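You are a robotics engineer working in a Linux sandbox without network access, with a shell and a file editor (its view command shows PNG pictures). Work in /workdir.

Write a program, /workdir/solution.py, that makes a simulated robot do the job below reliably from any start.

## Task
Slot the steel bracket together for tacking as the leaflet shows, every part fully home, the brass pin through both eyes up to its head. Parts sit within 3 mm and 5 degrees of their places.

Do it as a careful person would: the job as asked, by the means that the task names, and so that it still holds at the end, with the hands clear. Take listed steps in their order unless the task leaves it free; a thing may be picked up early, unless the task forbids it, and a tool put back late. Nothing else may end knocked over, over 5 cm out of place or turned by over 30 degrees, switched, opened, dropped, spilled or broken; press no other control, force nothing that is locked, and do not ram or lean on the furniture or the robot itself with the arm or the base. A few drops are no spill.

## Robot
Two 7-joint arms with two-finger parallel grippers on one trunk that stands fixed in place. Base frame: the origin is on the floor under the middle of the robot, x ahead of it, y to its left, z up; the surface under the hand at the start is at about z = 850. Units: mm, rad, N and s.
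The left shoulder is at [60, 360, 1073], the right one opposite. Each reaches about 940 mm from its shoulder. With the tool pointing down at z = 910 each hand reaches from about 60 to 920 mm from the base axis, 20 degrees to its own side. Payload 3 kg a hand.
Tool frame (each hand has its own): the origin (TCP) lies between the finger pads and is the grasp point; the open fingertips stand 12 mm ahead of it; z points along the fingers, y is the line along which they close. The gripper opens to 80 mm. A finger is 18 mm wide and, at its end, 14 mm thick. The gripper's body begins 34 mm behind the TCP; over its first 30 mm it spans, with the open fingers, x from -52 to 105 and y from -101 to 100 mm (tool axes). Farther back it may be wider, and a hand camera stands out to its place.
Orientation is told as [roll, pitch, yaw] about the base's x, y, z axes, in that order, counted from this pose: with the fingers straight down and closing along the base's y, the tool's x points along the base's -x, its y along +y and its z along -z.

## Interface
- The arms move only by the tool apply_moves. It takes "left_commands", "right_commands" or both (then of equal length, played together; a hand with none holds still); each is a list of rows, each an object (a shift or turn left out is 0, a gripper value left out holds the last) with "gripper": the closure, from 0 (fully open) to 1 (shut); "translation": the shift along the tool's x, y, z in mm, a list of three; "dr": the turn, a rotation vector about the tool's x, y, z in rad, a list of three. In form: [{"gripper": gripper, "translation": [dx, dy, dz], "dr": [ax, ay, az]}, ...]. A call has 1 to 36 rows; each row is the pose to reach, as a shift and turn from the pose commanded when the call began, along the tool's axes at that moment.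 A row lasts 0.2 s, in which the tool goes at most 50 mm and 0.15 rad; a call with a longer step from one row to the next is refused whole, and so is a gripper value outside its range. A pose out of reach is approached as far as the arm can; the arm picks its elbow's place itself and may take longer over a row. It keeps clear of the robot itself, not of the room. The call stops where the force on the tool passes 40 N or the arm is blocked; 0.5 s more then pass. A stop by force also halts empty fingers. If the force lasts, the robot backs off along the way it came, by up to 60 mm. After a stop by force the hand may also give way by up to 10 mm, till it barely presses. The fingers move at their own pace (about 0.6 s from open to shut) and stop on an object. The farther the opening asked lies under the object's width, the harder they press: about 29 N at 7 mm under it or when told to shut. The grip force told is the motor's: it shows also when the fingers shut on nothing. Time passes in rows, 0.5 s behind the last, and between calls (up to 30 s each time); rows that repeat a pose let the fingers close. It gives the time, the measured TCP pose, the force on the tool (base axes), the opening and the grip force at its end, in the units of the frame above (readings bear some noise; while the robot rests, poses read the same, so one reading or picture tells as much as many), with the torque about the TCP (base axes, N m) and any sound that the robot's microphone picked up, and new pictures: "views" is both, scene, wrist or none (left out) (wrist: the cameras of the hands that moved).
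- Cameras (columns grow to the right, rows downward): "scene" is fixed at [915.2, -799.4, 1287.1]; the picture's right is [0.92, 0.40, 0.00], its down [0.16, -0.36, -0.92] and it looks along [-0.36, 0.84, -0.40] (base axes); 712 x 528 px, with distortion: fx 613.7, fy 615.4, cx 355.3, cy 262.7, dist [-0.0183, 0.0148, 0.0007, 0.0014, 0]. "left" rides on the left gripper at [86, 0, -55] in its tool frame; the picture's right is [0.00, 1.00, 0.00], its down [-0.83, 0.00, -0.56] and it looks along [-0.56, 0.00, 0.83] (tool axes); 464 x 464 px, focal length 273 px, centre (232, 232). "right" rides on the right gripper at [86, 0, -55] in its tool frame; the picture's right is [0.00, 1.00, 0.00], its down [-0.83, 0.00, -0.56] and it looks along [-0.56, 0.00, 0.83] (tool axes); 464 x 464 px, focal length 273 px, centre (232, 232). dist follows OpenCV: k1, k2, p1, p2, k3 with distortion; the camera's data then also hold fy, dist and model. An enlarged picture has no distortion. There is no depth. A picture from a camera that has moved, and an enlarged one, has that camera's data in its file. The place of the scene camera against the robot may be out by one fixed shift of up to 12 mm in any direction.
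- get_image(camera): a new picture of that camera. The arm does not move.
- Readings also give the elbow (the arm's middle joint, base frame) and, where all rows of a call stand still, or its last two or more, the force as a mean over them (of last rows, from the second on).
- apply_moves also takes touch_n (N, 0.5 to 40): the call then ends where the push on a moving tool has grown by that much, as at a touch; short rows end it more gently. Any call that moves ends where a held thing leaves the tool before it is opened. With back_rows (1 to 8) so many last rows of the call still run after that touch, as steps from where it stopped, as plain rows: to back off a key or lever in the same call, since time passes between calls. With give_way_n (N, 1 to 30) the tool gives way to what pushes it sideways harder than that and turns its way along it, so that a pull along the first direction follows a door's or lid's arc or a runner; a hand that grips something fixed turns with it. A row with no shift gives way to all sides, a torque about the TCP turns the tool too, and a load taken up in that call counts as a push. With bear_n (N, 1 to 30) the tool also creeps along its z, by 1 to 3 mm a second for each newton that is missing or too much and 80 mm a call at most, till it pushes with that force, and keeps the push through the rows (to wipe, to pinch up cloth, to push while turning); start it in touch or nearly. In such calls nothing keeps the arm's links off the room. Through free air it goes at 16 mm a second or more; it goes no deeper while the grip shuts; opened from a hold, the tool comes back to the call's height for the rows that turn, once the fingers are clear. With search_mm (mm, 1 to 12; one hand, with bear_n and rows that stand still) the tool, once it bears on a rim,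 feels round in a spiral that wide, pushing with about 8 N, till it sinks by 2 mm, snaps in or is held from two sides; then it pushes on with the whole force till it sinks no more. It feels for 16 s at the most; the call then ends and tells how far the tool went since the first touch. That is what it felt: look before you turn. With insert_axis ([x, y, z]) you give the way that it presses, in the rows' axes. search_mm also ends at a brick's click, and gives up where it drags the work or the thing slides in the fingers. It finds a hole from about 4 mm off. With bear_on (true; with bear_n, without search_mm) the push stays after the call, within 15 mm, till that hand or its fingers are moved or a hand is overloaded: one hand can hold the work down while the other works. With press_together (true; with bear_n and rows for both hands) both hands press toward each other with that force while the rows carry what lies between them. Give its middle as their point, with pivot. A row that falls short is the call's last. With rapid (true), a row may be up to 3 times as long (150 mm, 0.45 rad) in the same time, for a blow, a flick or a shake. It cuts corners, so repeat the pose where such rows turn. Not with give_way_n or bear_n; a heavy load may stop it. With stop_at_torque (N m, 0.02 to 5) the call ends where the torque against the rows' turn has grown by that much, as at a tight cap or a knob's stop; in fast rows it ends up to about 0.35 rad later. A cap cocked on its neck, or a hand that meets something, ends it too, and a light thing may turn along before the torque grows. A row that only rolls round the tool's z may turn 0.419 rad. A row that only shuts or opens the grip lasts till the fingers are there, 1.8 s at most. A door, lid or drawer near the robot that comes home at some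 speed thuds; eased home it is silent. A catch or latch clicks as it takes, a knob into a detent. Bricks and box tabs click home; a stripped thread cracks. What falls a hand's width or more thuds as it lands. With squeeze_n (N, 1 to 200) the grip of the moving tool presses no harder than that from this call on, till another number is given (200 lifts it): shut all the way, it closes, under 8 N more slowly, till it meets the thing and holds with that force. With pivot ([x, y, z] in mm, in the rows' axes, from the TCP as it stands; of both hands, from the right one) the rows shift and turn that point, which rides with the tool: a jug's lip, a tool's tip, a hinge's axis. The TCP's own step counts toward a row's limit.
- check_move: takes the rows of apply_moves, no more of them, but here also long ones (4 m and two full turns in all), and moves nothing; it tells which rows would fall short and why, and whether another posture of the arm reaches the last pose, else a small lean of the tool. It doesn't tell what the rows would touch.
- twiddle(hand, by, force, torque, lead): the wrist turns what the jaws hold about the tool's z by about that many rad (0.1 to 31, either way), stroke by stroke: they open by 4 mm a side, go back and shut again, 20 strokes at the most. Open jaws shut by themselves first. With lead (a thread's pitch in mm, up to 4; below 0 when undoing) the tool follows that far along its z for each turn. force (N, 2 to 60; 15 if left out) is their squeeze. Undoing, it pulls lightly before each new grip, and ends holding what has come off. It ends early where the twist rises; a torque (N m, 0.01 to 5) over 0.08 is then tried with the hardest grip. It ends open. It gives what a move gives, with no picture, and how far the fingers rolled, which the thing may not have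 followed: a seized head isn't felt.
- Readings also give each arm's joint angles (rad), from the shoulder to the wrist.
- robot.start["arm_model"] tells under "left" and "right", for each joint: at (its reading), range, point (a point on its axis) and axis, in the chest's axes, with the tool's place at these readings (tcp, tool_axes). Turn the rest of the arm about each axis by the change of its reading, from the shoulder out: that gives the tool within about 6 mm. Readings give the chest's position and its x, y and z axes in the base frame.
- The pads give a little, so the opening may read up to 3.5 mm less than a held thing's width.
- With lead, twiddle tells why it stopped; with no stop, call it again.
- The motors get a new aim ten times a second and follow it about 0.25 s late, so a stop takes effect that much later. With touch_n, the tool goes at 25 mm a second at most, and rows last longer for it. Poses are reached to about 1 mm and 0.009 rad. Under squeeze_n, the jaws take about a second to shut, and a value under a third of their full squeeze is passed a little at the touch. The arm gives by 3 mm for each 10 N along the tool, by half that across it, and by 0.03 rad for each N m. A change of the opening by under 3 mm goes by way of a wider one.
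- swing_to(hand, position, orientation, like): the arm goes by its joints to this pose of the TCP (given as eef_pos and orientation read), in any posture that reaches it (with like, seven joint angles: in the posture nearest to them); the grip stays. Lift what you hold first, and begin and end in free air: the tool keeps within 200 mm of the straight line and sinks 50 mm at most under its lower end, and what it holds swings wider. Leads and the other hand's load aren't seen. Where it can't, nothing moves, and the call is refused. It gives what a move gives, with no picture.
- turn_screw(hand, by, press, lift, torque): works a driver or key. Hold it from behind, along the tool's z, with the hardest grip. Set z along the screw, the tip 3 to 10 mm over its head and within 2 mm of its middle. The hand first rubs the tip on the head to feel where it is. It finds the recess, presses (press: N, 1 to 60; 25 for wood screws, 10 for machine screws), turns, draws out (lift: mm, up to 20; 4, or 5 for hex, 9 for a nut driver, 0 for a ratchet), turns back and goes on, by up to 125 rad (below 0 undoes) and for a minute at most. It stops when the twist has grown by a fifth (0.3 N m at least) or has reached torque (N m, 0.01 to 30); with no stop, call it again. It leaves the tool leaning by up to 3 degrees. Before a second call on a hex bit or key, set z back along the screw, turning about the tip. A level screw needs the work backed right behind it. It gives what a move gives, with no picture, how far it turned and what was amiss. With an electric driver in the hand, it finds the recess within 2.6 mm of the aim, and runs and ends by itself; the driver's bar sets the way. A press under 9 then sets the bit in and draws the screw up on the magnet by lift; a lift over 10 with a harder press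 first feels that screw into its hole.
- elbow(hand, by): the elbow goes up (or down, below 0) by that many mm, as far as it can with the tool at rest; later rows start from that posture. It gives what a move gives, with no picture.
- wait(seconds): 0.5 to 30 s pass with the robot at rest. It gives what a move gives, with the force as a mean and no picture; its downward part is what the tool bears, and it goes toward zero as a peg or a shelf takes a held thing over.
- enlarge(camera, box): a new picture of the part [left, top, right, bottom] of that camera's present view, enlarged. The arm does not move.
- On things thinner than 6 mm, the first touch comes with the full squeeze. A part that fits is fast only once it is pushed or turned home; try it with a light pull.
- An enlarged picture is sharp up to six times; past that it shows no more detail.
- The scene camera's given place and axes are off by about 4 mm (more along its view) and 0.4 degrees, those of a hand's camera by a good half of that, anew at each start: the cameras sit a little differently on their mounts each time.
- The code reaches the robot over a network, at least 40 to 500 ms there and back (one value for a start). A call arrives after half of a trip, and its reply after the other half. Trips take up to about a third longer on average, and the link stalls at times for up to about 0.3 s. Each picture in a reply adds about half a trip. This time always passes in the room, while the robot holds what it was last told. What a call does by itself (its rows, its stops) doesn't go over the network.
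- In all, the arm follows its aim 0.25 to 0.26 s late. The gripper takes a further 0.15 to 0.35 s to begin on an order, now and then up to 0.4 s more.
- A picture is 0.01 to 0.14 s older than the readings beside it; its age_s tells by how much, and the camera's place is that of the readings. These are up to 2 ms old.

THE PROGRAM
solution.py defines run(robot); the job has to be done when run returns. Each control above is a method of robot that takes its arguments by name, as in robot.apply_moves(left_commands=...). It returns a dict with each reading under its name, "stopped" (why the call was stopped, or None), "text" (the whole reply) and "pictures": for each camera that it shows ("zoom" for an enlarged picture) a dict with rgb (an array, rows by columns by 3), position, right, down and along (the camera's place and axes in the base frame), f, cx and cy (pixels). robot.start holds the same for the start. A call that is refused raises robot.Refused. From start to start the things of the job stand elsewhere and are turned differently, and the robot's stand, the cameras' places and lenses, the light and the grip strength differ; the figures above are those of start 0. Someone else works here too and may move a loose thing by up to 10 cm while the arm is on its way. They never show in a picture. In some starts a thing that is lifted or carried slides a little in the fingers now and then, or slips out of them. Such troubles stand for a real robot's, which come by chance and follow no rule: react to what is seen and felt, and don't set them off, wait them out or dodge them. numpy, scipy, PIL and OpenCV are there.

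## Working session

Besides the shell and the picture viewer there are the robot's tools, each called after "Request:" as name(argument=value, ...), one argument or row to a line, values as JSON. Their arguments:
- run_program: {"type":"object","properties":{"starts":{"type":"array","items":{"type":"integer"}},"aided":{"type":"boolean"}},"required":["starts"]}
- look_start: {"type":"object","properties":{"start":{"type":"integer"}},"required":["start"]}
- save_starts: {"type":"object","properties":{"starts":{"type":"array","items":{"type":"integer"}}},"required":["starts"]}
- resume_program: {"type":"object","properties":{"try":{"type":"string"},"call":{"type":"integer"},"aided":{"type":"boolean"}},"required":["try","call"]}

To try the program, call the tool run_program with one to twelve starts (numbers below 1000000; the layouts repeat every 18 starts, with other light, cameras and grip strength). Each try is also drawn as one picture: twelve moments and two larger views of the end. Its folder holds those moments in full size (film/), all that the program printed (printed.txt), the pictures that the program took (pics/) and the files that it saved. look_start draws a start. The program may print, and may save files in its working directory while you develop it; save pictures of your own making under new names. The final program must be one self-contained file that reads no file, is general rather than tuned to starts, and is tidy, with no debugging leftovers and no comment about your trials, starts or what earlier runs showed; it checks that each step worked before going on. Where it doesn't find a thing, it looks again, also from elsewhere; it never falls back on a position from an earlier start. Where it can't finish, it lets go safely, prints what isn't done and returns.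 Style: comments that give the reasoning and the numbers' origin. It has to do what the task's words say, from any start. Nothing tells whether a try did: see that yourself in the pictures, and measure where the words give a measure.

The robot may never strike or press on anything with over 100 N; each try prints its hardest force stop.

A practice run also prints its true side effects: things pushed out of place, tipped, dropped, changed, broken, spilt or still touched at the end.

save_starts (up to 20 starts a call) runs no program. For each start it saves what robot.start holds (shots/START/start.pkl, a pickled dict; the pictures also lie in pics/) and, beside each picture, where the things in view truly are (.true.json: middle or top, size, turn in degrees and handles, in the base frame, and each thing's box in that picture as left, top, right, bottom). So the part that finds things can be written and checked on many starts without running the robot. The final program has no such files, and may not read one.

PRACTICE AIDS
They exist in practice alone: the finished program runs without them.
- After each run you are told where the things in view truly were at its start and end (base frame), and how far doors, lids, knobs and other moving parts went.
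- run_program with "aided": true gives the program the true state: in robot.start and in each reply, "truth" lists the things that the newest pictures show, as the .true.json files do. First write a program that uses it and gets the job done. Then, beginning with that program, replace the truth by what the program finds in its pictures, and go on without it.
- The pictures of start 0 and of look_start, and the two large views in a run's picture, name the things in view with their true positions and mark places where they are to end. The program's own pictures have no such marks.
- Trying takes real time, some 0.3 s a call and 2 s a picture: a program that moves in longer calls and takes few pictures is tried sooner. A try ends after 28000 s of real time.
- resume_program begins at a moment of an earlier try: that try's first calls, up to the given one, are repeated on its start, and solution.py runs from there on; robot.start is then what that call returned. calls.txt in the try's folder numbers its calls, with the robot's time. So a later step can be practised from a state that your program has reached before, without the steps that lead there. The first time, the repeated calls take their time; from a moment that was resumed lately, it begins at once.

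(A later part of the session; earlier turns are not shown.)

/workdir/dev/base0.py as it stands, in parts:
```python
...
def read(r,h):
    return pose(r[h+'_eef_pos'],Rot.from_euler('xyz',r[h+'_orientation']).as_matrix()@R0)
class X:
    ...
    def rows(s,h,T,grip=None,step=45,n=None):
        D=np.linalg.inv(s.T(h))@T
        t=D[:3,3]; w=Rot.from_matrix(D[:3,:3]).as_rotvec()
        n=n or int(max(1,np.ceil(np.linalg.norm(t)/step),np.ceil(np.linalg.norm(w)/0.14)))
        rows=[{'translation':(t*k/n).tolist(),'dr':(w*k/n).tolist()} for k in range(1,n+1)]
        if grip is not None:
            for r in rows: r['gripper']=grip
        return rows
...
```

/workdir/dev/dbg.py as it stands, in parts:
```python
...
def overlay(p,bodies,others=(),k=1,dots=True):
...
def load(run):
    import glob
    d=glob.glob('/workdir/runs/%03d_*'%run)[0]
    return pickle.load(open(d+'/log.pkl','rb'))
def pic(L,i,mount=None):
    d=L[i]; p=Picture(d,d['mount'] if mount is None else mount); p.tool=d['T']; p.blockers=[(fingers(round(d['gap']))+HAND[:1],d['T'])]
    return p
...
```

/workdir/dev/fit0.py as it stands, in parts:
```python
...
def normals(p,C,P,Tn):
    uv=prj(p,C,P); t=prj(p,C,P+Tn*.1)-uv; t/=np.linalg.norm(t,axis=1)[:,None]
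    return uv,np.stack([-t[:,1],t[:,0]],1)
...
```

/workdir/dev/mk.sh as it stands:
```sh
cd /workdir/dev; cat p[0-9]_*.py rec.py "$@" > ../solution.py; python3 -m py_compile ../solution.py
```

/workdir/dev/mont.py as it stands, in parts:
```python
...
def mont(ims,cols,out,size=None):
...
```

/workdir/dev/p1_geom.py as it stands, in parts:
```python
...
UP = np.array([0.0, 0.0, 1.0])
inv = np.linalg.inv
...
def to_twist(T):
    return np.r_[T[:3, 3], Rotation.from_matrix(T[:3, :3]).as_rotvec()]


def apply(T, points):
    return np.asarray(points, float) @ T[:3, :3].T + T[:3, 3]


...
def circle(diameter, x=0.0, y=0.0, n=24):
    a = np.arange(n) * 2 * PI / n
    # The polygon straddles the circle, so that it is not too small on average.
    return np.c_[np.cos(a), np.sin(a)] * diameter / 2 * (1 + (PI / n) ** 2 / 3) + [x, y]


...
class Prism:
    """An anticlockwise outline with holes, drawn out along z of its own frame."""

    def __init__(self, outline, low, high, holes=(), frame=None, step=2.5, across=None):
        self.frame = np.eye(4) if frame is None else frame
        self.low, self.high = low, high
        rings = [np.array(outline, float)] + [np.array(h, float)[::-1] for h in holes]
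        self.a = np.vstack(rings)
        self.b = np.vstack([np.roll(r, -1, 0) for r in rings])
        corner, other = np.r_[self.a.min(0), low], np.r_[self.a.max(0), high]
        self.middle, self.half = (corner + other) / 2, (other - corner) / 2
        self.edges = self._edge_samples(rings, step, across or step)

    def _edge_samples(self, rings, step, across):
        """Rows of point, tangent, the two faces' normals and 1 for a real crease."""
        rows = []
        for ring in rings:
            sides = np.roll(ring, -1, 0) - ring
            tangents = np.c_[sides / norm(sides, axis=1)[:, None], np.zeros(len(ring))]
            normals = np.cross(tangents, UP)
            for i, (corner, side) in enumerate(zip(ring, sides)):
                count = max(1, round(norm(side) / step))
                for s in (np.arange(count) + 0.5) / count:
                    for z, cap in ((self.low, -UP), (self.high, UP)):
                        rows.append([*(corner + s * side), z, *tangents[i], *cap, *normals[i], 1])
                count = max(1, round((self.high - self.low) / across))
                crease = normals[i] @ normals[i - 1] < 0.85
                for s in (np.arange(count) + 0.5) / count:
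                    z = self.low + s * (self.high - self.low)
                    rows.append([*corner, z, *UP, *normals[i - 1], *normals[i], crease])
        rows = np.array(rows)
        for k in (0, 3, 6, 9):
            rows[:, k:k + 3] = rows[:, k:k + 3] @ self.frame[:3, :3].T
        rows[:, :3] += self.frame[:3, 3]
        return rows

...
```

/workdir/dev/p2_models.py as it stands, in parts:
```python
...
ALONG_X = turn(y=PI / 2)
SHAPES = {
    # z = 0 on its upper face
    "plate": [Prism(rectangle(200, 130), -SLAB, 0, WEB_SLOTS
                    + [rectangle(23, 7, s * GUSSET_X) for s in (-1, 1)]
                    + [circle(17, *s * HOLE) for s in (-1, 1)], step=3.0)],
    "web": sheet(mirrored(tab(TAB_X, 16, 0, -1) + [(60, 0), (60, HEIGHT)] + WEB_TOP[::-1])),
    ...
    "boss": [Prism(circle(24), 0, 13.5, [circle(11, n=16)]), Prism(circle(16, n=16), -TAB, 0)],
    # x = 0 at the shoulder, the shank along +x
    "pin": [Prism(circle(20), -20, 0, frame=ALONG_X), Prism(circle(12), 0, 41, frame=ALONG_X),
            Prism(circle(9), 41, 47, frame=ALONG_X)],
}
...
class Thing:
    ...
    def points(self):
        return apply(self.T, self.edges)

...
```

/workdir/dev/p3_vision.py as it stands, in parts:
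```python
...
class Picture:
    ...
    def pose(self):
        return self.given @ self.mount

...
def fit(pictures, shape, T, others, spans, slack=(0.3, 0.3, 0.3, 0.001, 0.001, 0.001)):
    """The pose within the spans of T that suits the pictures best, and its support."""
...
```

```bash
cd /workdir; cat dev/p8_job.py; cat dev/rec.py dev/aid.py dev/dbg.py dev/mont.py
```

```text
# ---------------------------------------------------------------------------
# The job.
# ---------------------------------------------------------------------------
# Where a part waits for its last measurement, in its seat's frame: about 8 mm short of the
# first touch. A gusset's back meets the outer rib, so it comes down 4 mm farther out.
WAITING = {"web": (0, 0, 16), "rib": (0, 0, 58), "gusset": (4, 0, 18), "boss": (0, 0, 16),
           "deck": (0, 0, 17), "lug": (0, 0, 16), "pin": (-56, 0, 0)}


class Job(Bench):
    def loose(self, kind=None):
        return [p for p in self.parts if p.seat is None and kind in (None, p.kind)]

    def seated(self, kind=None):
        return [p for p in self.parts if p.seat is not None and kind in (None, p.kind)]

    def free_seats(self, kind):
        return [seat for seat in SEATS[kind] if not any(p.seat is seat for p in self.seated(kind))]

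    # -- taking and leaving --------------------------------------------------
    def pick(self, thing, plan):
        arm = plan.arm
        thing.T = plan.turned
        self.travel(arm, self.overhead(arm, thing.T @ inv(plan.grip)), gap=opening(plan.width), rest=3)
        self.sight([arm.picture(widened(thing.points, 12))], thing)
        take = thing.T @ inv(plan.grip)
        self.expect(arm, arm.move(self.overhead(arm, take), take, step=8, touch_n=6, rest=1))
        arm.set_gap(0)
        note("gripped", thing.kind, arm.gap, to_twist(inv(take) @ arm.pose), arm.force)
        # The pads give, so the gap may read up to 3.5 mm under the part's width.
        if not -4 < arm.gap - plan.width < 2.5:
            arm.set_gap(opening(plan.width))
            raise Lost(thing)
        arm.part, arm.width = thing, plan.width
        # The jaws square the part up to themselves.
        x, _, z, _, pitch, _ = to_twist(inv(arm.pose) @ thing.T @ inv(plan.grip))
        arm.grip = shift(x, 0, z) @ turn(y=pitch) @ plan.grip
        self.expect(arm, arm.move(self.overhead(arm, arm.aim), step=15))

    def expect(self, arm, stopped):
        if arm.part and arm.gap < arm.width - 4.5:
            part, arm.part = arm.part, None
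            note("DROPPED", part.kind, arm.pose[:3, 3], stopped)
            raise Lost(part)
        super().expect(arm, stopped)

    def release(self, arm):
        arm.part = None
        arm.set_gap(min(arm.width + 10, FULL_GAP))
        self.expect(arm, arm.move(raised(arm.aim, 25), self.overhead(arm, raised(arm.aim, 50)), step=15, rest=3))

    def set_down(self, arm, goal, resting):
        """Lowers the load to the goal till it touches; it will then lie as `resting`."""
        part = arm.part
        self.travel(arm, raised(goal, 15) @ inv(arm.grip), rest=3)
        self.sight_load(arm, [arm.picture(widened(part.points, 15))])
        put = goal @ inv(arm.grip)
        arm.move(raised(put, 8), raised(put, -7), step=2.5, touch_n=3)
        self.expect(arm, None)
        note("set down", part.kind, to_twist(inv(put) @ arm.pose))
        self.release(arm)
        part.T = resting
        self.sight([arm.picture(widened(part.points, 15))], part, 10, 0.15)

    # -- putting in ----------------------------------------------------------
    def home(self, kind, seat, pictures):
        """The seat's pose as these pictures show it. Lugs and pin follow the deck, which has play."""
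        T = self.sight(pictures, self.plate)
        if kind in ("lug", "pin"):
            deck = self.seated("deck")[0]
            T = self.sight(pictures, deck, 2.5, 0.02)
            T = flat(*T[:3, 3], heading(self.plate.T) + wrap(heading(T) - heading(self.plate.T), PI)) @ inv(deck.seat)
        return T @ seat

    def measure(self, arm, seat):
        """The seat and the load in pictures from one pose, so that the camera's errors cancel."""
        pictures = [arm.picture(), arm.picture(widened(arm.part.points, 10))]
        self.sight_load(arm, pictures[1:])
        return self.home(arm.part.kind, seat, pictures[:1])

    def insert(self, arm, seat):
        """Brings the load home in the seat (a pose in the plate's frame) and lets go."""
        part = arm.part
        waiting = shift(*WAITING[part.kind])
        self.travel(arm, self.overhead(arm, self.plate.T @ seat @ waiting @ inv(arm.grip)), rest=3)
        home = self.measure(arm, seat)
        T = home @ waiting @ inv(arm.grip)
        self.expect(arm, arm.move(self.overhead(arm, T), T, step=8, touch_n=6, rest=3))
        home = self.measure(arm, seat)
        if part.kind == "pin":
            self.slide_pin(arm, home)
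        else:
            self.lower(arm, home)
        home = self.measure(arm, seat)
        error = to_twist(inv(home) @ part.T)
        note("held at", error, arm.force)
        if norm(error[:3]) > 2.5:
            raise Trouble(f"the {part.kind} did not go home")
        self.release(arm)
        part.T = home
        pictures = [arm.picture()]
        home = self.home(part.kind, seat, pictures)
        self.sight(pictures, part, 2.5, 0.03)
        note("seated", part.kind, to_twist(inv(home) @ part.T))

    def lower(self, arm, home):
        def tool(x, z):
            return home @ shift(x, 0, z) @ inv(arm.grip)
        out, _, height = WAITING[arm.part.kind]
        stopped = arm.move(tool(out, height - 4), tool(out / 10, height - 6), tool(0, -9), step=2.5, touch_n=7)
        self.expect(arm, None)
        left = arm.part.T[2, 3] - home[2, 3]
        note("touch", left, to_twist(inv(home) @ arm.part.T), arm.force, bool(stopped))
        if left > 2.5:
            arm.play([arm.aim] * 2, bear_n=14, search_mm=3, insert_axis=(-arm.aim[2, :3]).tolist())
            self.expect(arm, None)
            note("search", to_twist(inv(home) @ arm.part.T), arm.force, str(arm.reply["stopped"])[:90])

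    def slide_pin(self, arm, home):
        def tool(x):
            return home @ shift(x) @ inv(arm.grip)
        stopped = arm.move(tool(-51), tool(0), step=2.5, touch_n=8, rest=2)
        self.expect(arm, None)
        note("pin", to_twist(inv(home) @ arm.part.T), arm.force, bool(stopped))

    # -- making room ---------------------------------------------------------
    def workable(self, T, margin=0.0):
        """Whether, with the plate at T, some upright hand gets each loose part and its seat."""
        for part in self.loose():
            seats = apply(T, [seat[:3, 3] for seat in SEATS[part.kind]])
            if part.kind == "boss":     # it can be held aslant
                fine = all(min(arm.distance(seat) for arm in self.arms) < EASY_REACH - margin for seat in seats)
            elif part.kind == "pin":    # it is laid down on the way, so it can change hands
                fine = any(arm.distance(seats).max() < EASY_REACH - 50 - margin for arm in self.arms)
            else:
                limit = max(EASY_REACH, min(arm.distance(part.place) for arm in self.arms) + 1)
                fine = any(arm.distance(part.place) < limit and arm.distance(seats).max() < EASY_REACH - margin
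                           for arm in self.arms)
            if not fine:
                return False
        return True

    def elbow_room(self, poses):
        """For plate poses (x, y, yaw): the least room to rack, leaflet, fixtures and table's edge."""
        back = inv(self.rack.T)
        cos, sin = np.cos(poses[:, 2:]), np.sin(poses[:, 2:])
        x = poses[:, :1] + cos * PLATE_RIM[:, 0] - sin * PLATE_RIM[:, 1]
        y = poses[:, 1:2] + sin * PLATE_RIM[:, 0] + cos * PLATE_RIM[:, 1]
        x, y = (back[k, 0] * x + back[k, 1] * y + back[k, 3] for k in (0, 1))
        to_rack = np.hypot(np.maximum(np.abs(x) - 120, 0), np.maximum(np.abs(y) - 170, 0))
        return np.min([to_rack, x - TABLE[0], TABLE[1] - x, y - TABLE[2], TABLE[3] - y], axis=(0, 2))

    def plan_tow(self):
        """The hole to hook, the route for it and the plate's poses on the way; None if it may stay."""
        now = np.array([[*self.plate.place[:2], heading(self.plate.T)]])
        if self.workable(self.plate.T) and self.elbow_room(now)[0] > 10:
            return None
        best = (np.inf, None)
        for hole in (HOLE, -HOLE):
            start = apply(self.plate.T, [*hole, 0])
            if min(arm.distance(start) for arm in self.arms) > 865:
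                continue
            for x, y in itertools.product(range(-80, 300, 30), range(-400, -160, 30)):
                goal = apply(self.rack.T, [x, y, 0])
                for corner in ([], [[200, y]], [[250, y]]):
                    route = [apply(self.rack.T, [*c, 0]) for c in corner] + [goal]
                    legs = norm(np.diff([start] + route, axis=0)[:, :2], axis=1)
                    cost = legs.sum() + 25 * len(corner) + min(arm.distance(start) for arm in self.arms)
                    if cost >= best[0] or legs.min() < 25:
                        continue
                    poses = towed(self.plate.T, hole, route)
                    room = self.elbow_room(poses)
                    if room.min() < min(20, self.elbow_room(now)[0] - 2) or room[-1] < 30:
                        continue
                    if self.workable(flat(*poses[-1, :2], 0, poses[-1, 2]), 15):
                        cost += sum(120 for boss in self.loose("boss") if outside(poses, boss.place).min() < 30)
                        best = min(best, (cost, (hole, route, poses)), key=lambda b: b[0])
        return best[1]

    def tow(self, hole, route):
        """Draws the plate one leg along the route."""
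        start = apply(self.plate.T, [*hole, 0])
        way = (route[0] - start) * [1, 1, 0]
        way /= np.ceil(norm(way) / LEG)
        against, room = np.arctan2(-way[1], -way[0]), Room(self.things(self.plate))
        options = []
        for arm, off, flip, roll in itertools.product(self.arms, np.arange(-6, 7) * 0.2, (PI, 0), (-0.085, 0.085)):
            T = hook_pose(start, against + off, flip, roll)
            poses = [raised(T, 60)] + [shift(*(s * way)) @ T for s in (0, 0.33, 0.67, 1)]
            if arm.reaches(*poses):
                spare = min(room(arm, p, FULL_GAP) for p in poses)
                # The fingertip itself is 8 mm above the table.
                cost = abs(off) + 0.4 * (flip == 0) + 0.3 * (not arm.calibrated) + max(0, 6 - spare)
                cost += 5 * max(0, *(arm.posture(p)[1] @ p[:3, 2] - 0.8 for p in poses))
                options.append((cost, arm, (against + off, flip, roll), spare))
        if not options or min(options, key=lambda o: o[0])[3] < 1:
            raise Trouble("no hand can hook the plate")
        _, arm, hook, spare = min(options, key=lambda o: o[0])
        self.calibrate(arm)
        note("hook", arm.side, wrap(hook[0] - against), hook[1:], spare, way)
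        self.travel(arm, self.overhead(arm, hook_pose(start, *hook)), gap=FULL_GAP, rest=3)
        self.sight([arm.picture()], self.plate)
        T = hook_pose(apply(self.plate.T, [*hole, 0]), *hook)
        self.expect(arm, arm.move(self.overhead(arm, T), raised(T, 4), step=8, touch_n=6))
        # The arm gives about 1 mm for 1.3 N there, so 12 mm press the edge in with some 12 N.
        self.expect(arm, arm.move(raised(T, -12), step=4, rest=1, pressing=True))
        note("hooked", T[2, 3] - arm.pose[2, 3], arm.force)
        before = arm.pose[:3, 3]
        stopped = arm.move(shift(*way) @ arm.aim, step=5, pressing=True)
        note("towed", T[2, 3] - arm.pose[2, 3], arm.force, stopped)
        end = towed(self.plate.T, hole, [start + arm.pose[:3, 3] - before])[-1]
        self.place_plate(flat(*end[:2], TABLE_Z + SLAB, end[2]))
        self.expect(arm, arm.move(raised(arm.aim, 30), self.overhead(arm, raised(arm.aim, 80)), step=20, rest=3))
        self.sight([arm.picture()], self.plate, 20, 0.2)

    def park(self, boss, keep_off):
        """Stands the boss upright on a free spot of the table, clear of these plate poses."""
        spots = []
        for x, y in itertools.product(np.arange(TABLE[0] + 30, TABLE[1] - 30, 20), np.arange(TABLE[2] + 30, TABLE[3] - 30, 20)):
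            spot = apply(self.rack.T, [x, y, 0]) * [1, 1, 0] + (TABLE_Z + TAB) * UP
            if (max(abs(x) - 120, abs(y) - 170) > 35 and outside(keep_off, spot).min() > 50
                    and all(norm(b.place - spot) > 70 for b in self.loose("boss") if b is not boss)):
                reach = min(max(arm.distance(spot), arm.distance(keep_off[-1, :2]) + 40) for arm in self.arms)
                spots.append((norm(spot - boss.place) + 3 * max(0, reach - EASY_REACH), spot))
        spots = [spot for _, spot in sorted(spots, key=lambda s: s[0])]
        for spot in itertools.islice(filter(self.bare, spots), 25):
            # A boss that lay on its side is let go a tenth of a radian aslant, and rights itself.
            goals = [shift(*spot) @ symmetry @ turn(y=tilt) for symmetry in SYMMETRIES["boss"]
                     for tilt in ([0] if boss.T[2, 2] > 0.8 else [-0.1, 0.1])]
            plan = plan_transfer(self.arms, boss, goals, self.things(boss))
            if plan:
                note("park", plan.arm.side, plan.cost, spot, lean_of(plan.turned @ inv(plan.grip)))
                self.pick(boss, plan)
                return self.set_down(plan.arm, plan.goal, shift(*spot))
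        raise Trouble("there is no way to move a boss aside")

    def make_room(self):
        """Gets the plate within reach, and the bosses off it and out of its way."""
        for _ in range(14):
            tow = self.plan_tow()
            poses = np.array([[*self.plate.place[:2], heading(self.plate.T)]])
            if tow:
                poses = np.vstack([poses, tow[2]])
            # A boss is 12 mm in radius; the fingers that take it need some 15 more.
            bosses = [b for b in self.loose("boss") if outside(poses, b.place).min() < (25 if tow else 16)]
            if bosses:
                self.park(min(bosses, key=lambda b: min(arm.distance(b.place) for arm in self.arms)), poses)
            elif tow:
                self.tow(*tow[:2])
            else:
                return
        raise Trouble("the plate could not be brought within reach")

    def relay_pin(self, pin, goals):
        """The leaflet leaves no room to take the pin by its head, so it first goes onto empty rails."""
        best = None
        for (kind, slot), half in itertools.product(RACKED[:5], HALF_TURNS):
            # On the rails' edges the head's axis lies 22 mm above the board, the point 5 mm lower.
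            goal = self.rack.T @ shift(*slot[:2, 3], 22) @ half @ shift(-13.5)
            resting = Thing("pin", goal @ shift(z=-0.3) @ turn(y=0.11))
            onward = plan_transfer(self.arms, resting, goals, self.things(pin))
            first = onward and plan_transfer(self.arms, pin, [goal], self.things(pin), PIN_BY_ITS_ENDS)
            if first and (best is None or first.cost + onward.cost < best[0]):
                best = (first.cost + onward.cost, first, resting.T)
        if best is None:
            raise Trouble("no hand gets at the pin")
        _, plan, resting = best
        self.pick(pin, plan)
        self.set_down(plan.arm, plan.goal, resting)

    # -- one step of the leaflet ---------------------------------------------
    def install(self, kind):
        self.make_room()
        seats = [(seat, seat @ symmetry) for seat in self.free_seats(kind) for symmetry in SYMMETRIES[kind]]
        goals = [self.plate.T @ turned for _, turned in seats]
        plans = [(plan_transfer(self.arms, part, goals, self.things(part)), part) for part in self.loose(kind)]
        plans = [p for p in plans if p[0]]
        if not plans:
            part = self.loose(kind)[0]
            if kind == "pin":
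                return self.relay_pin(part, goals)
            if kind == "boss":
                return self.park(part, np.array([[*self.plate.place[:2], heading(self.plate.T)]]))
            raise Trouble(f"no hand can bring a {kind} to its seat")
        plan, part = min(plans, key=lambda p: p[0].cost)
        seat, turned = next(s for s, goal in zip(seats, goals) if goal is plan.goal)
        note("PLAN", kind, plan.arm.side, plan.cost, lean_of(plan.goal @ inv(plan.grip)))
        self.calibrate(plan.arm)
        self.pick(part, plan)
        self.insert(plan.arm, turned)
        part.seat = seat

    def assemble(self):
        self.survey()
        for kind, count in COUNT.items():
            while len(self.seated(kind)) < count:
                self.install(kind)


# ---- development only: records every picture
import pickle as _pk
LOG=[]; TAG=['']; JOB=[]; LAST=[None]; NOTES=[]
def _fmt(v):
    if isinstance(v,np.ndarray): return np.array2string(v,max_line_width=200,formatter={'float_kind':lambda x:('%.3f'%x if abs(x)<.1 else '%.1f'%x)})
    if isinstance(v,(float,np.floating)): return '%.2f'%v
    return str(v)
def note(*a):
    NOTES.append(f'[{len(LOG)-1}] '+' '.join(map(_fmt,a)))
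class Proxy:
    def __init__(s,r): s._r=r
    def __getattr__(s,n):
        v=getattr(s._r,n)
        if not callable(v) or isinstance(v,type): return v
        def f(**k):
            LAST[0]=v(**k); return LAST[0]
        return f
CENTRE={'web':(0,0,25),'rib':(0,0,25),'gusset':(1,0,18.25),'lug':(0,0,18.25),'deck':(0,0,4),'boss':(0,0,3.25),'pin':(13.5,0,0),'plate':(0,0,-4)}
_old_picture=Arm.picture
def _picture(self,points=None):
    p=_old_picture(self,points)
    g=p.given; p.index=len(LOG)
    tr=(LAST[0] or {}).get('truth'); tr=tr['things'] if isinstance(tr,dict) else tr
    LOG.append(dict(rgb=p.rgb,position=g[:3,3],right=g[:3,0],down=g[:3,1],along=g[:3,2],f=p.f,cx=p.centre[0],cy=p.centre[1],T=self.pose,gap=self.gap,cam=self.side,tag=TAG[0],mount=self.mount.copy(),bias=self.bias.copy(),keys=list(LAST[0] or ()),
        things=[(t.kind,t.T.copy(),t is self.part) for t in JOB[0].things()] if JOB else [],truth=tr,time=(LAST[0] or {}).get('time_s')))
    if tr and self.part:
        c=apply(self.part.T,CENTRE[self.part.kind]); ts=[t for t in tr if self.part.kind in t['name']]
        if ts:
            t=min(ts,key=lambda t:norm(c-t['centre'])); e=(np.array(t['centre'])-c)@self.pose[:3,:3]
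            if norm(e[[0,2]])>1.5 or (t['tilt']>1 and self.part.kind!='pin'): note('   TRUE in tool frame',e,'tilt',t['tilt'])
    return p
Arm.picture=_picture
def save_log():
    open('notes.txt','w').write('\n'.join(NOTES)+'\n'); _pk.dump(LOG,open('log.pkl','wb'))
# ---- development only
def truths(robot):
    out={}
    for c in ('scene',):
        tr=robot.get_image(camera=c)['truth']; tr=tr['things'] if isinstance(tr,dict) else tr
        for t in tr: out[t['name'],tuple(t['centre'])]=t
    return list(out.values())
def survey_aided(self):
    robot=self.arms[0].robot; R,L=self.arms
    TAG[0]='survey'
    for arm,spots in ((L,[(520,100),(750,100)]),(R,[(560,0),(620,-300),(800,-150)])):
        for x,y in spots:
            T=self.viewpoint(arm,np.array([x,y,TABLE_Z]),0,420,(-.3,-.15,0,.1),TABLE_Z+290)
            self.views.append(self.look(arm,T))
    TAG[0]=''
    self.stand_by(R)
    tr=truths(robot); get=lambda n:[t for t in tr if n in t['name']]
    yaw=np.radians(get('web')[0]['yaw']); pin=get('pin')[0]
    T=flat(*pin['centre'][:2],862,yaw)@shift(-72.5,-147)
    self.rack=Thing('rack',T); self.fixed=[self.rack,Thing('leaflet',T@shift(190,195,-12)),Thing('fixtures',T)]
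    t=get('foot')[0]; self.plate=Thing('plate',flat(*t['centre'][:2],858,np.radians(t['yaw'])))
    self.parts=[Thing(k,T@t) for k,t in RACKED]
    for t in get('boss'):
        if t['tilt']>45: self.parts.append(Thing('boss',flat(*t['centre'][:2],862,np.radians(t['yaw']))@turn(y=-PI/2)@shift(z=-3.5)))
        else: self.parts.append(Thing('boss',shift(*t['centre'])@shift(z=-3.5)))
    self.calibrate(R)
Job.survey=survey_aided
Job.bare=lambda self,spot:True
def run(robot):
    import traceback,time
    t0=time.time(); job=Job(Proxy(robot)); JOB[:]=[job]
    try: job.assemble()
    except Exception as e:
        note('FAILED',traceback.format_exc()[-900:]); print('FAILED',len(job.seated()),repr(e))
    else: print('done')
    save_log(); print('real',round(time.time()-t0),'cpu',round(time.process_time()))
import pickle,sys,glob
import numpy as np
np.set_printoptions(precision=3,suppress=True,linewidth=170)
for f in sorted(glob.glob('/workdir/dev/p[0-9]_*.py')): exec(compile(open(f).read(),f,'exec'))
from mont import mont
def overlay(p,bodies,others=(),k=1,dots=True):
    im=cv2.resize(p.rgb,None,fx=k,fy=k,interpolation=cv2.INTER_CUBIC) if k!=1 else p.rgb.copy()
    for i,(sh,T) in enumerate(bodies):
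        e=Edges(p,sh,T,list(others)+[b for j,b in enumerate(bodies) if j!=i])
        if len(e.points)<1: continue
        d,m=e.match(.25)
        for uv,mm in zip(e.uv,m):
            cv2.circle(im,tuple(int(v) for v in np.round((uv*k-.5)*16)),14,(0,255,0) if mm>.4 else (255,0,0),-1,cv2.LINE_AA,4)
    return im
def rectified(p,T,xr,yr,s,gridstep=10):
    xs=np.arange(xr[0],xr[1],1/s); ys=np.arange(yr[1],yr[0],-1/s)
    X,Y=np.meshgrid(xs,ys); uv=p.project(apply(T,np.stack([X,Y,0*X],-1)))
    im=p.sample(uv,p.rgb).copy(); g=im.copy()
    for x in np.arange(np.ceil(xr[0]/gridstep)*gridstep,xr[1],gridstep):
        u=int(round((x-xr[0])*s)); cv2.line(g,(u,0),(u,9999),(0,255,255)); cv2.putText(im,'%d'%x,(u+1,10),0,.33,(255,255,0))
    for y in np.arange(np.ceil(yr[0]/gridstep)*gridstep,yr[1],gridstep):
        v=int(round((yr[1]-y)*s)); cv2.line(g,(0,v),(9999,v),(0,255,255)); cv2.putText(im,'%d'%y,(1,v-1),0,.33,(255,255,0))
    return (im*.8+g*.2).astype(np.uint8)
def load(run):
    import glob
    d=glob.glob('/workdir/runs/%03d_*'%run)[0]
    return pickle.load(open(d+'/log.pkl','rb'))
def pic(L,i,mount=None):
    d=L[i]; p=Picture(d,d['mount'] if mount is None else mount); p.tool=d['T']; p.blockers=[(fingers(round(d['gap']))+HAND[:1],d['T'])]
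    return p
def note(*a): print(*a)
import cv2,numpy as np,pickle,sys
def mont(ims,cols,out,size=None):
    if size: ims=[cv2.resize(i,size,interpolation=cv2.INTER_AREA) for i in ims]
    h=max(i.shape[0] for i in ims); w=max(i.shape[1] for i in ims)
    rows=(len(ims)+cols-1)//cols
    M=np.zeros((rows*h,cols*w,3),np.uint8)
    for k,i in enumerate(ims):
        if i.ndim==2: i=np.dstack([i]*3)
        M[k//cols*h:k//cols*h+i.shape[0],k%cols*w:k%cols*w+i.shape[1]]=i
    cv2.imwrite(out,M[...,::-1])
if __name__=='__main__':
    L=pickle.load(open(sys.argv[1]+'/log.pkl','rb'))
    idx=eval(sys.argv[2]); cols=int(sys.argv[3])
    sz=eval(sys.argv[4]) if len(sys.argv)>4 else None
    ims=[]
    for i in idx:
        im=L[i]['rgb'].copy(); cv2.putText(im,f"{i} {L[i]['tag']}",(5,20),0,.6,(255,255,0),1); ims.append(im)
    mont(ims,cols,'/workdir/pics/v.png',sz)
```

```bash
cd /workdir; ls runs | tail -30; ls runs/014* | head -30; tail -30 runs/014*_3/notes.txt 2>/dev/null; cat dev/b10.py; cat dev/b9.py
```

```text
002_start3
003_start0
004_start0
005_start0
006_start4
007_start1
008_start13
009_start13
010_start13
011_start3
012_start0
012_start3
012_start8
013_start0
014_start0
014_start1
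014_start16
014_start2
014_start3
014_start9
runs/014_start0:
calls.txt
film
film.png
log.pkl
notes.txt
pics
printed.txt
solution.py

runs/014_start1:
calls.txt
film
film.png
log.pkl
notes.txt
pics
printed.txt
solution.py

runs/014_start16:
calls.txt
film
film.png
log.pkl
notes.txt
pics
printed.txt
solution.py

from dbg import *
L=pickle.load(open('/workdir/runs/014_start3/log.pkl','rb'))
p=pic(L,135); th=L[135]['things']; T=[T for k,T,h in th if k=='pin'][0]
F,q=fit([p],SHAPES['pin'],T,[],(5,5,0,0,0,.08),(.03,.03,.03,.002,.002,.002)); print(to_twist(inv(T)@F),q)
ims=[overlay(p,[(SHAPES['pin'],F)],k=1.5)]
f=p.field; ims.append(cv2.resize((np.clip(norm(f,axis=2),0,1)*255).astype(np.uint8),None,fx=1.5,fy=1.5))
r=p.image; ims.append(cv2.resize(np.clip((r[...,0]+r[...,1])/2-r[...,2],0,127).astype(np.uint8)*2,None,fx=1.5,fy=1.5))
mont(ims,3,'/workdir/pics/v.png',(600,600))
from dbg import *
for n in range(0,18):
    s=pickle.load(open(f'/workdir/shots/{n}/start.pkl','rb'))
    out=[]
    for side in ('right','left'):
        pose=shift(*s[side+'_eef_pos']); pose[:3,:3]=Rotation.from_euler('xyz',s[side+'_orientation']).as_matrix(); pose=pose@DOWN
        lens=inv(pose)@Picture(s['pictures'][side],np.eye(4)).given
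        out+= [lens[:3,3].round(2), to_twist(lens)[3:].round(4), np.array(s[side+'_orientation'])]
    print(n,*out)
print({k:v for k,v in s['pictures']['right'].items() if k!='rgb'}); print(s['arm_model']['right']['tcp'],s['right_eef_pos'],s['chest position'])
```

```bash
cd /workdir/dev; cat > b11.py <<'E'
from dbg import *
L=pickle.load(open('/workdir/runs/014_start3/log.pkl','rb'))
print(len(L))
p=pic(L,135); th=L[135]['things']; T=[T for k,T,h in th if k=='pin'][0]
print([t for t in L[135]['truth'] if 'pin' in t['name']])
F,q=fit([p],SHAPES['pin'],T,[],(5,5,0,0,0,.08),(.03,.03,.03,.002,.002,.002)); print(to_twist(inv(T)@F),q, apply(F,[13.5,0,0]))
print(apply(inv(F),p.pose[:3,3]))
ims=[cv2.resize(p.rgb,None,fx=1.5,fy=1.5),overlay(p,[(SHAPES['pin'],F)],k=1.5)]
mont(ims,2,'/workdir/pics/v.png',(760,760))
E
python3 b11.py
```

```text
136
[{'name': 'brass lining pin', 'centre': [678.0, 10.0, 872.0], 'size': [20.0, 20.0, 67.0], 'yaw': -130.0, 'tilt': 90, 'foot_top_z': [862.0, 882.0]}]
[ 0.454  0.915 -0.001  0.     0.    -0.004] 0.3399724910813756 [677.076   9.696 871.998]
[ 13.758  84.058 172.688]
```

View /workdir/pics/v.png

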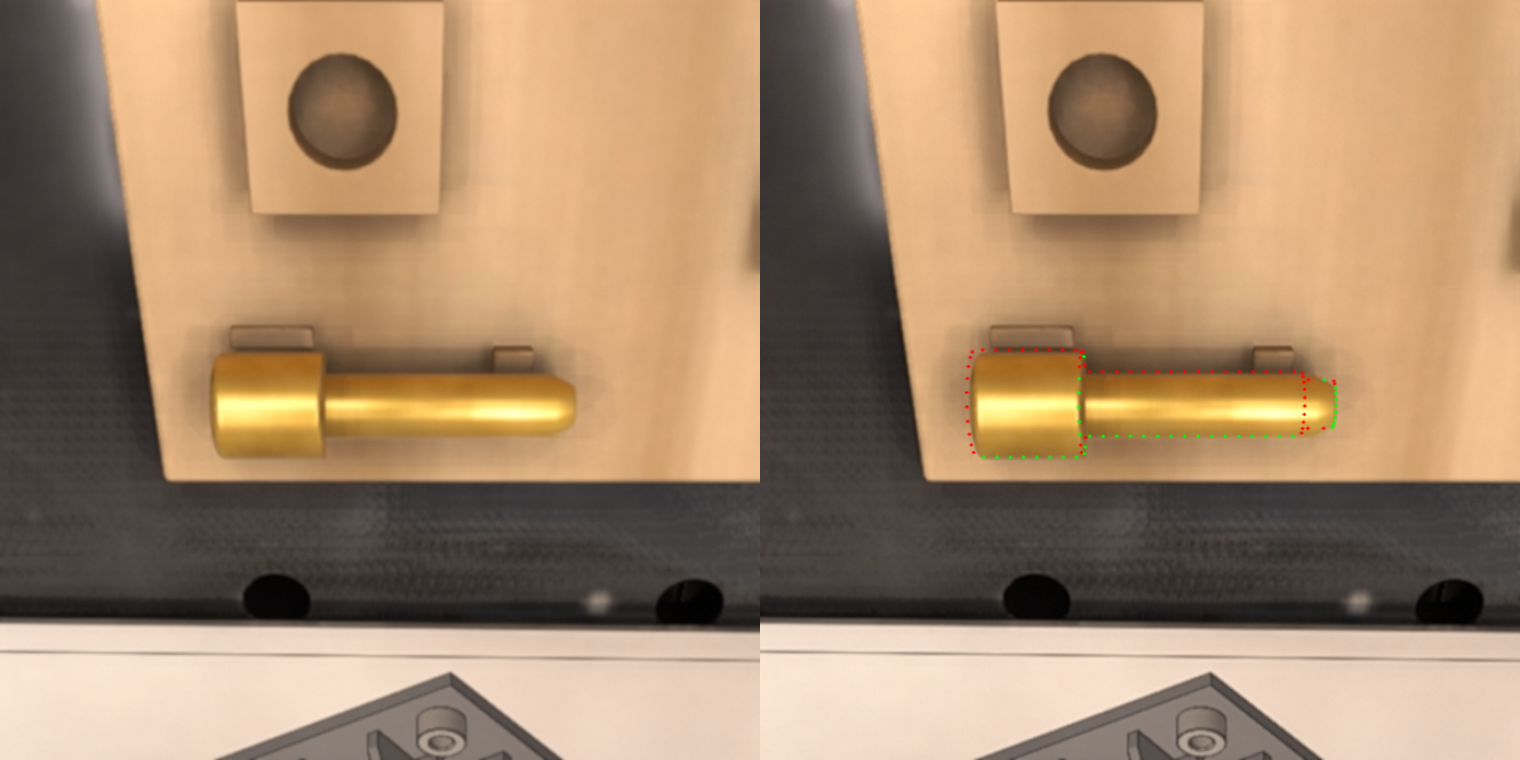

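```bash
cd /workdir/dev; python3 - <<'E'
import re
s=open('p1_geom.py').read()
s=s.replace('''    """An anticlockwise outline with holes, drawn out along z of its own frame."""

    def __init__(self, outline, low, high, holes=(), frame=None, step=2.5, across=None):
        self.frame = np.eye(4) if frame is None else frame
        self.low, self.high = low, high
''','''    """An anticlockwise outline with holes, drawn out along z of its own frame.

    ends: which ends (-1 low, 1 high) show as edges; step, across: the spacing of edge points.
    """

    def __init__(self, outline, low, high, holes=(), frame=None, step=2.5, across=None, ends=(-1, 1)):
        self.frame = np.eye(4) if frame is None else frame
        self.low, self.high, self.ends = low, high, ends
''')
s=s.replace('''                    for z, cap in ((self.low, -UP), (self.high, UP)):
                        rows.append([*(corner + s * side), z, *tangents[i], *cap, *normals[i], 1])
''','''                    for end in self.ends:
                        z = self.high if end > 0 else self.low
                        rows.append([*(corner + s * side), z, *tangents[i], *(end * UP), *normals[i], 1])
''')
open('p1_geom.py','w').write(s)
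s=open('p2_models.py').read()
s=s.replace('''    "pin": [Prism(circle(20), -20, 0, frame=ALONG_X), Prism(circle(12), 0, 41, frame=ALONG_X),
            Prism(circle(9), 41, 47, frame=ALONG_X)],''','''    "pin": [Prism(circle(19.5), -19.4, 0, frame=ALONG_X, across=1.5),
            Prism(circle(11.6), 0, 41, frame=ALONG_X, across=1.5, ends=()),
            Prism(circle(7.5, n=12), 45, 47, frame=ALONG_X, step=1.0, ends=(1,))],''')
s=s.replace("# x = 0 at the shoulder, the shank along +x","# x = 0 at the shoulder, the shank along +x; its last 6 mm are a cone")
open('p2_models.py','w').write(s)
E
python3 b11.py; sh mk.sh aid.py
```

```text
136
[{'name': 'brass lining pin', 'centre': [678.0, 10.0, 872.0], 'size': [20.0, 20.0, 67.0], 'yaw': -130.0, 'tilt': 90, 'foot_top_z': [862.0, 882.0]}]
[ 0.582  0.446 -0.001 -0.    -0.    -0.005] 0.5466272891734386 [677.321  10.134 872.001]
[ 13.559  84.529 172.691]
```

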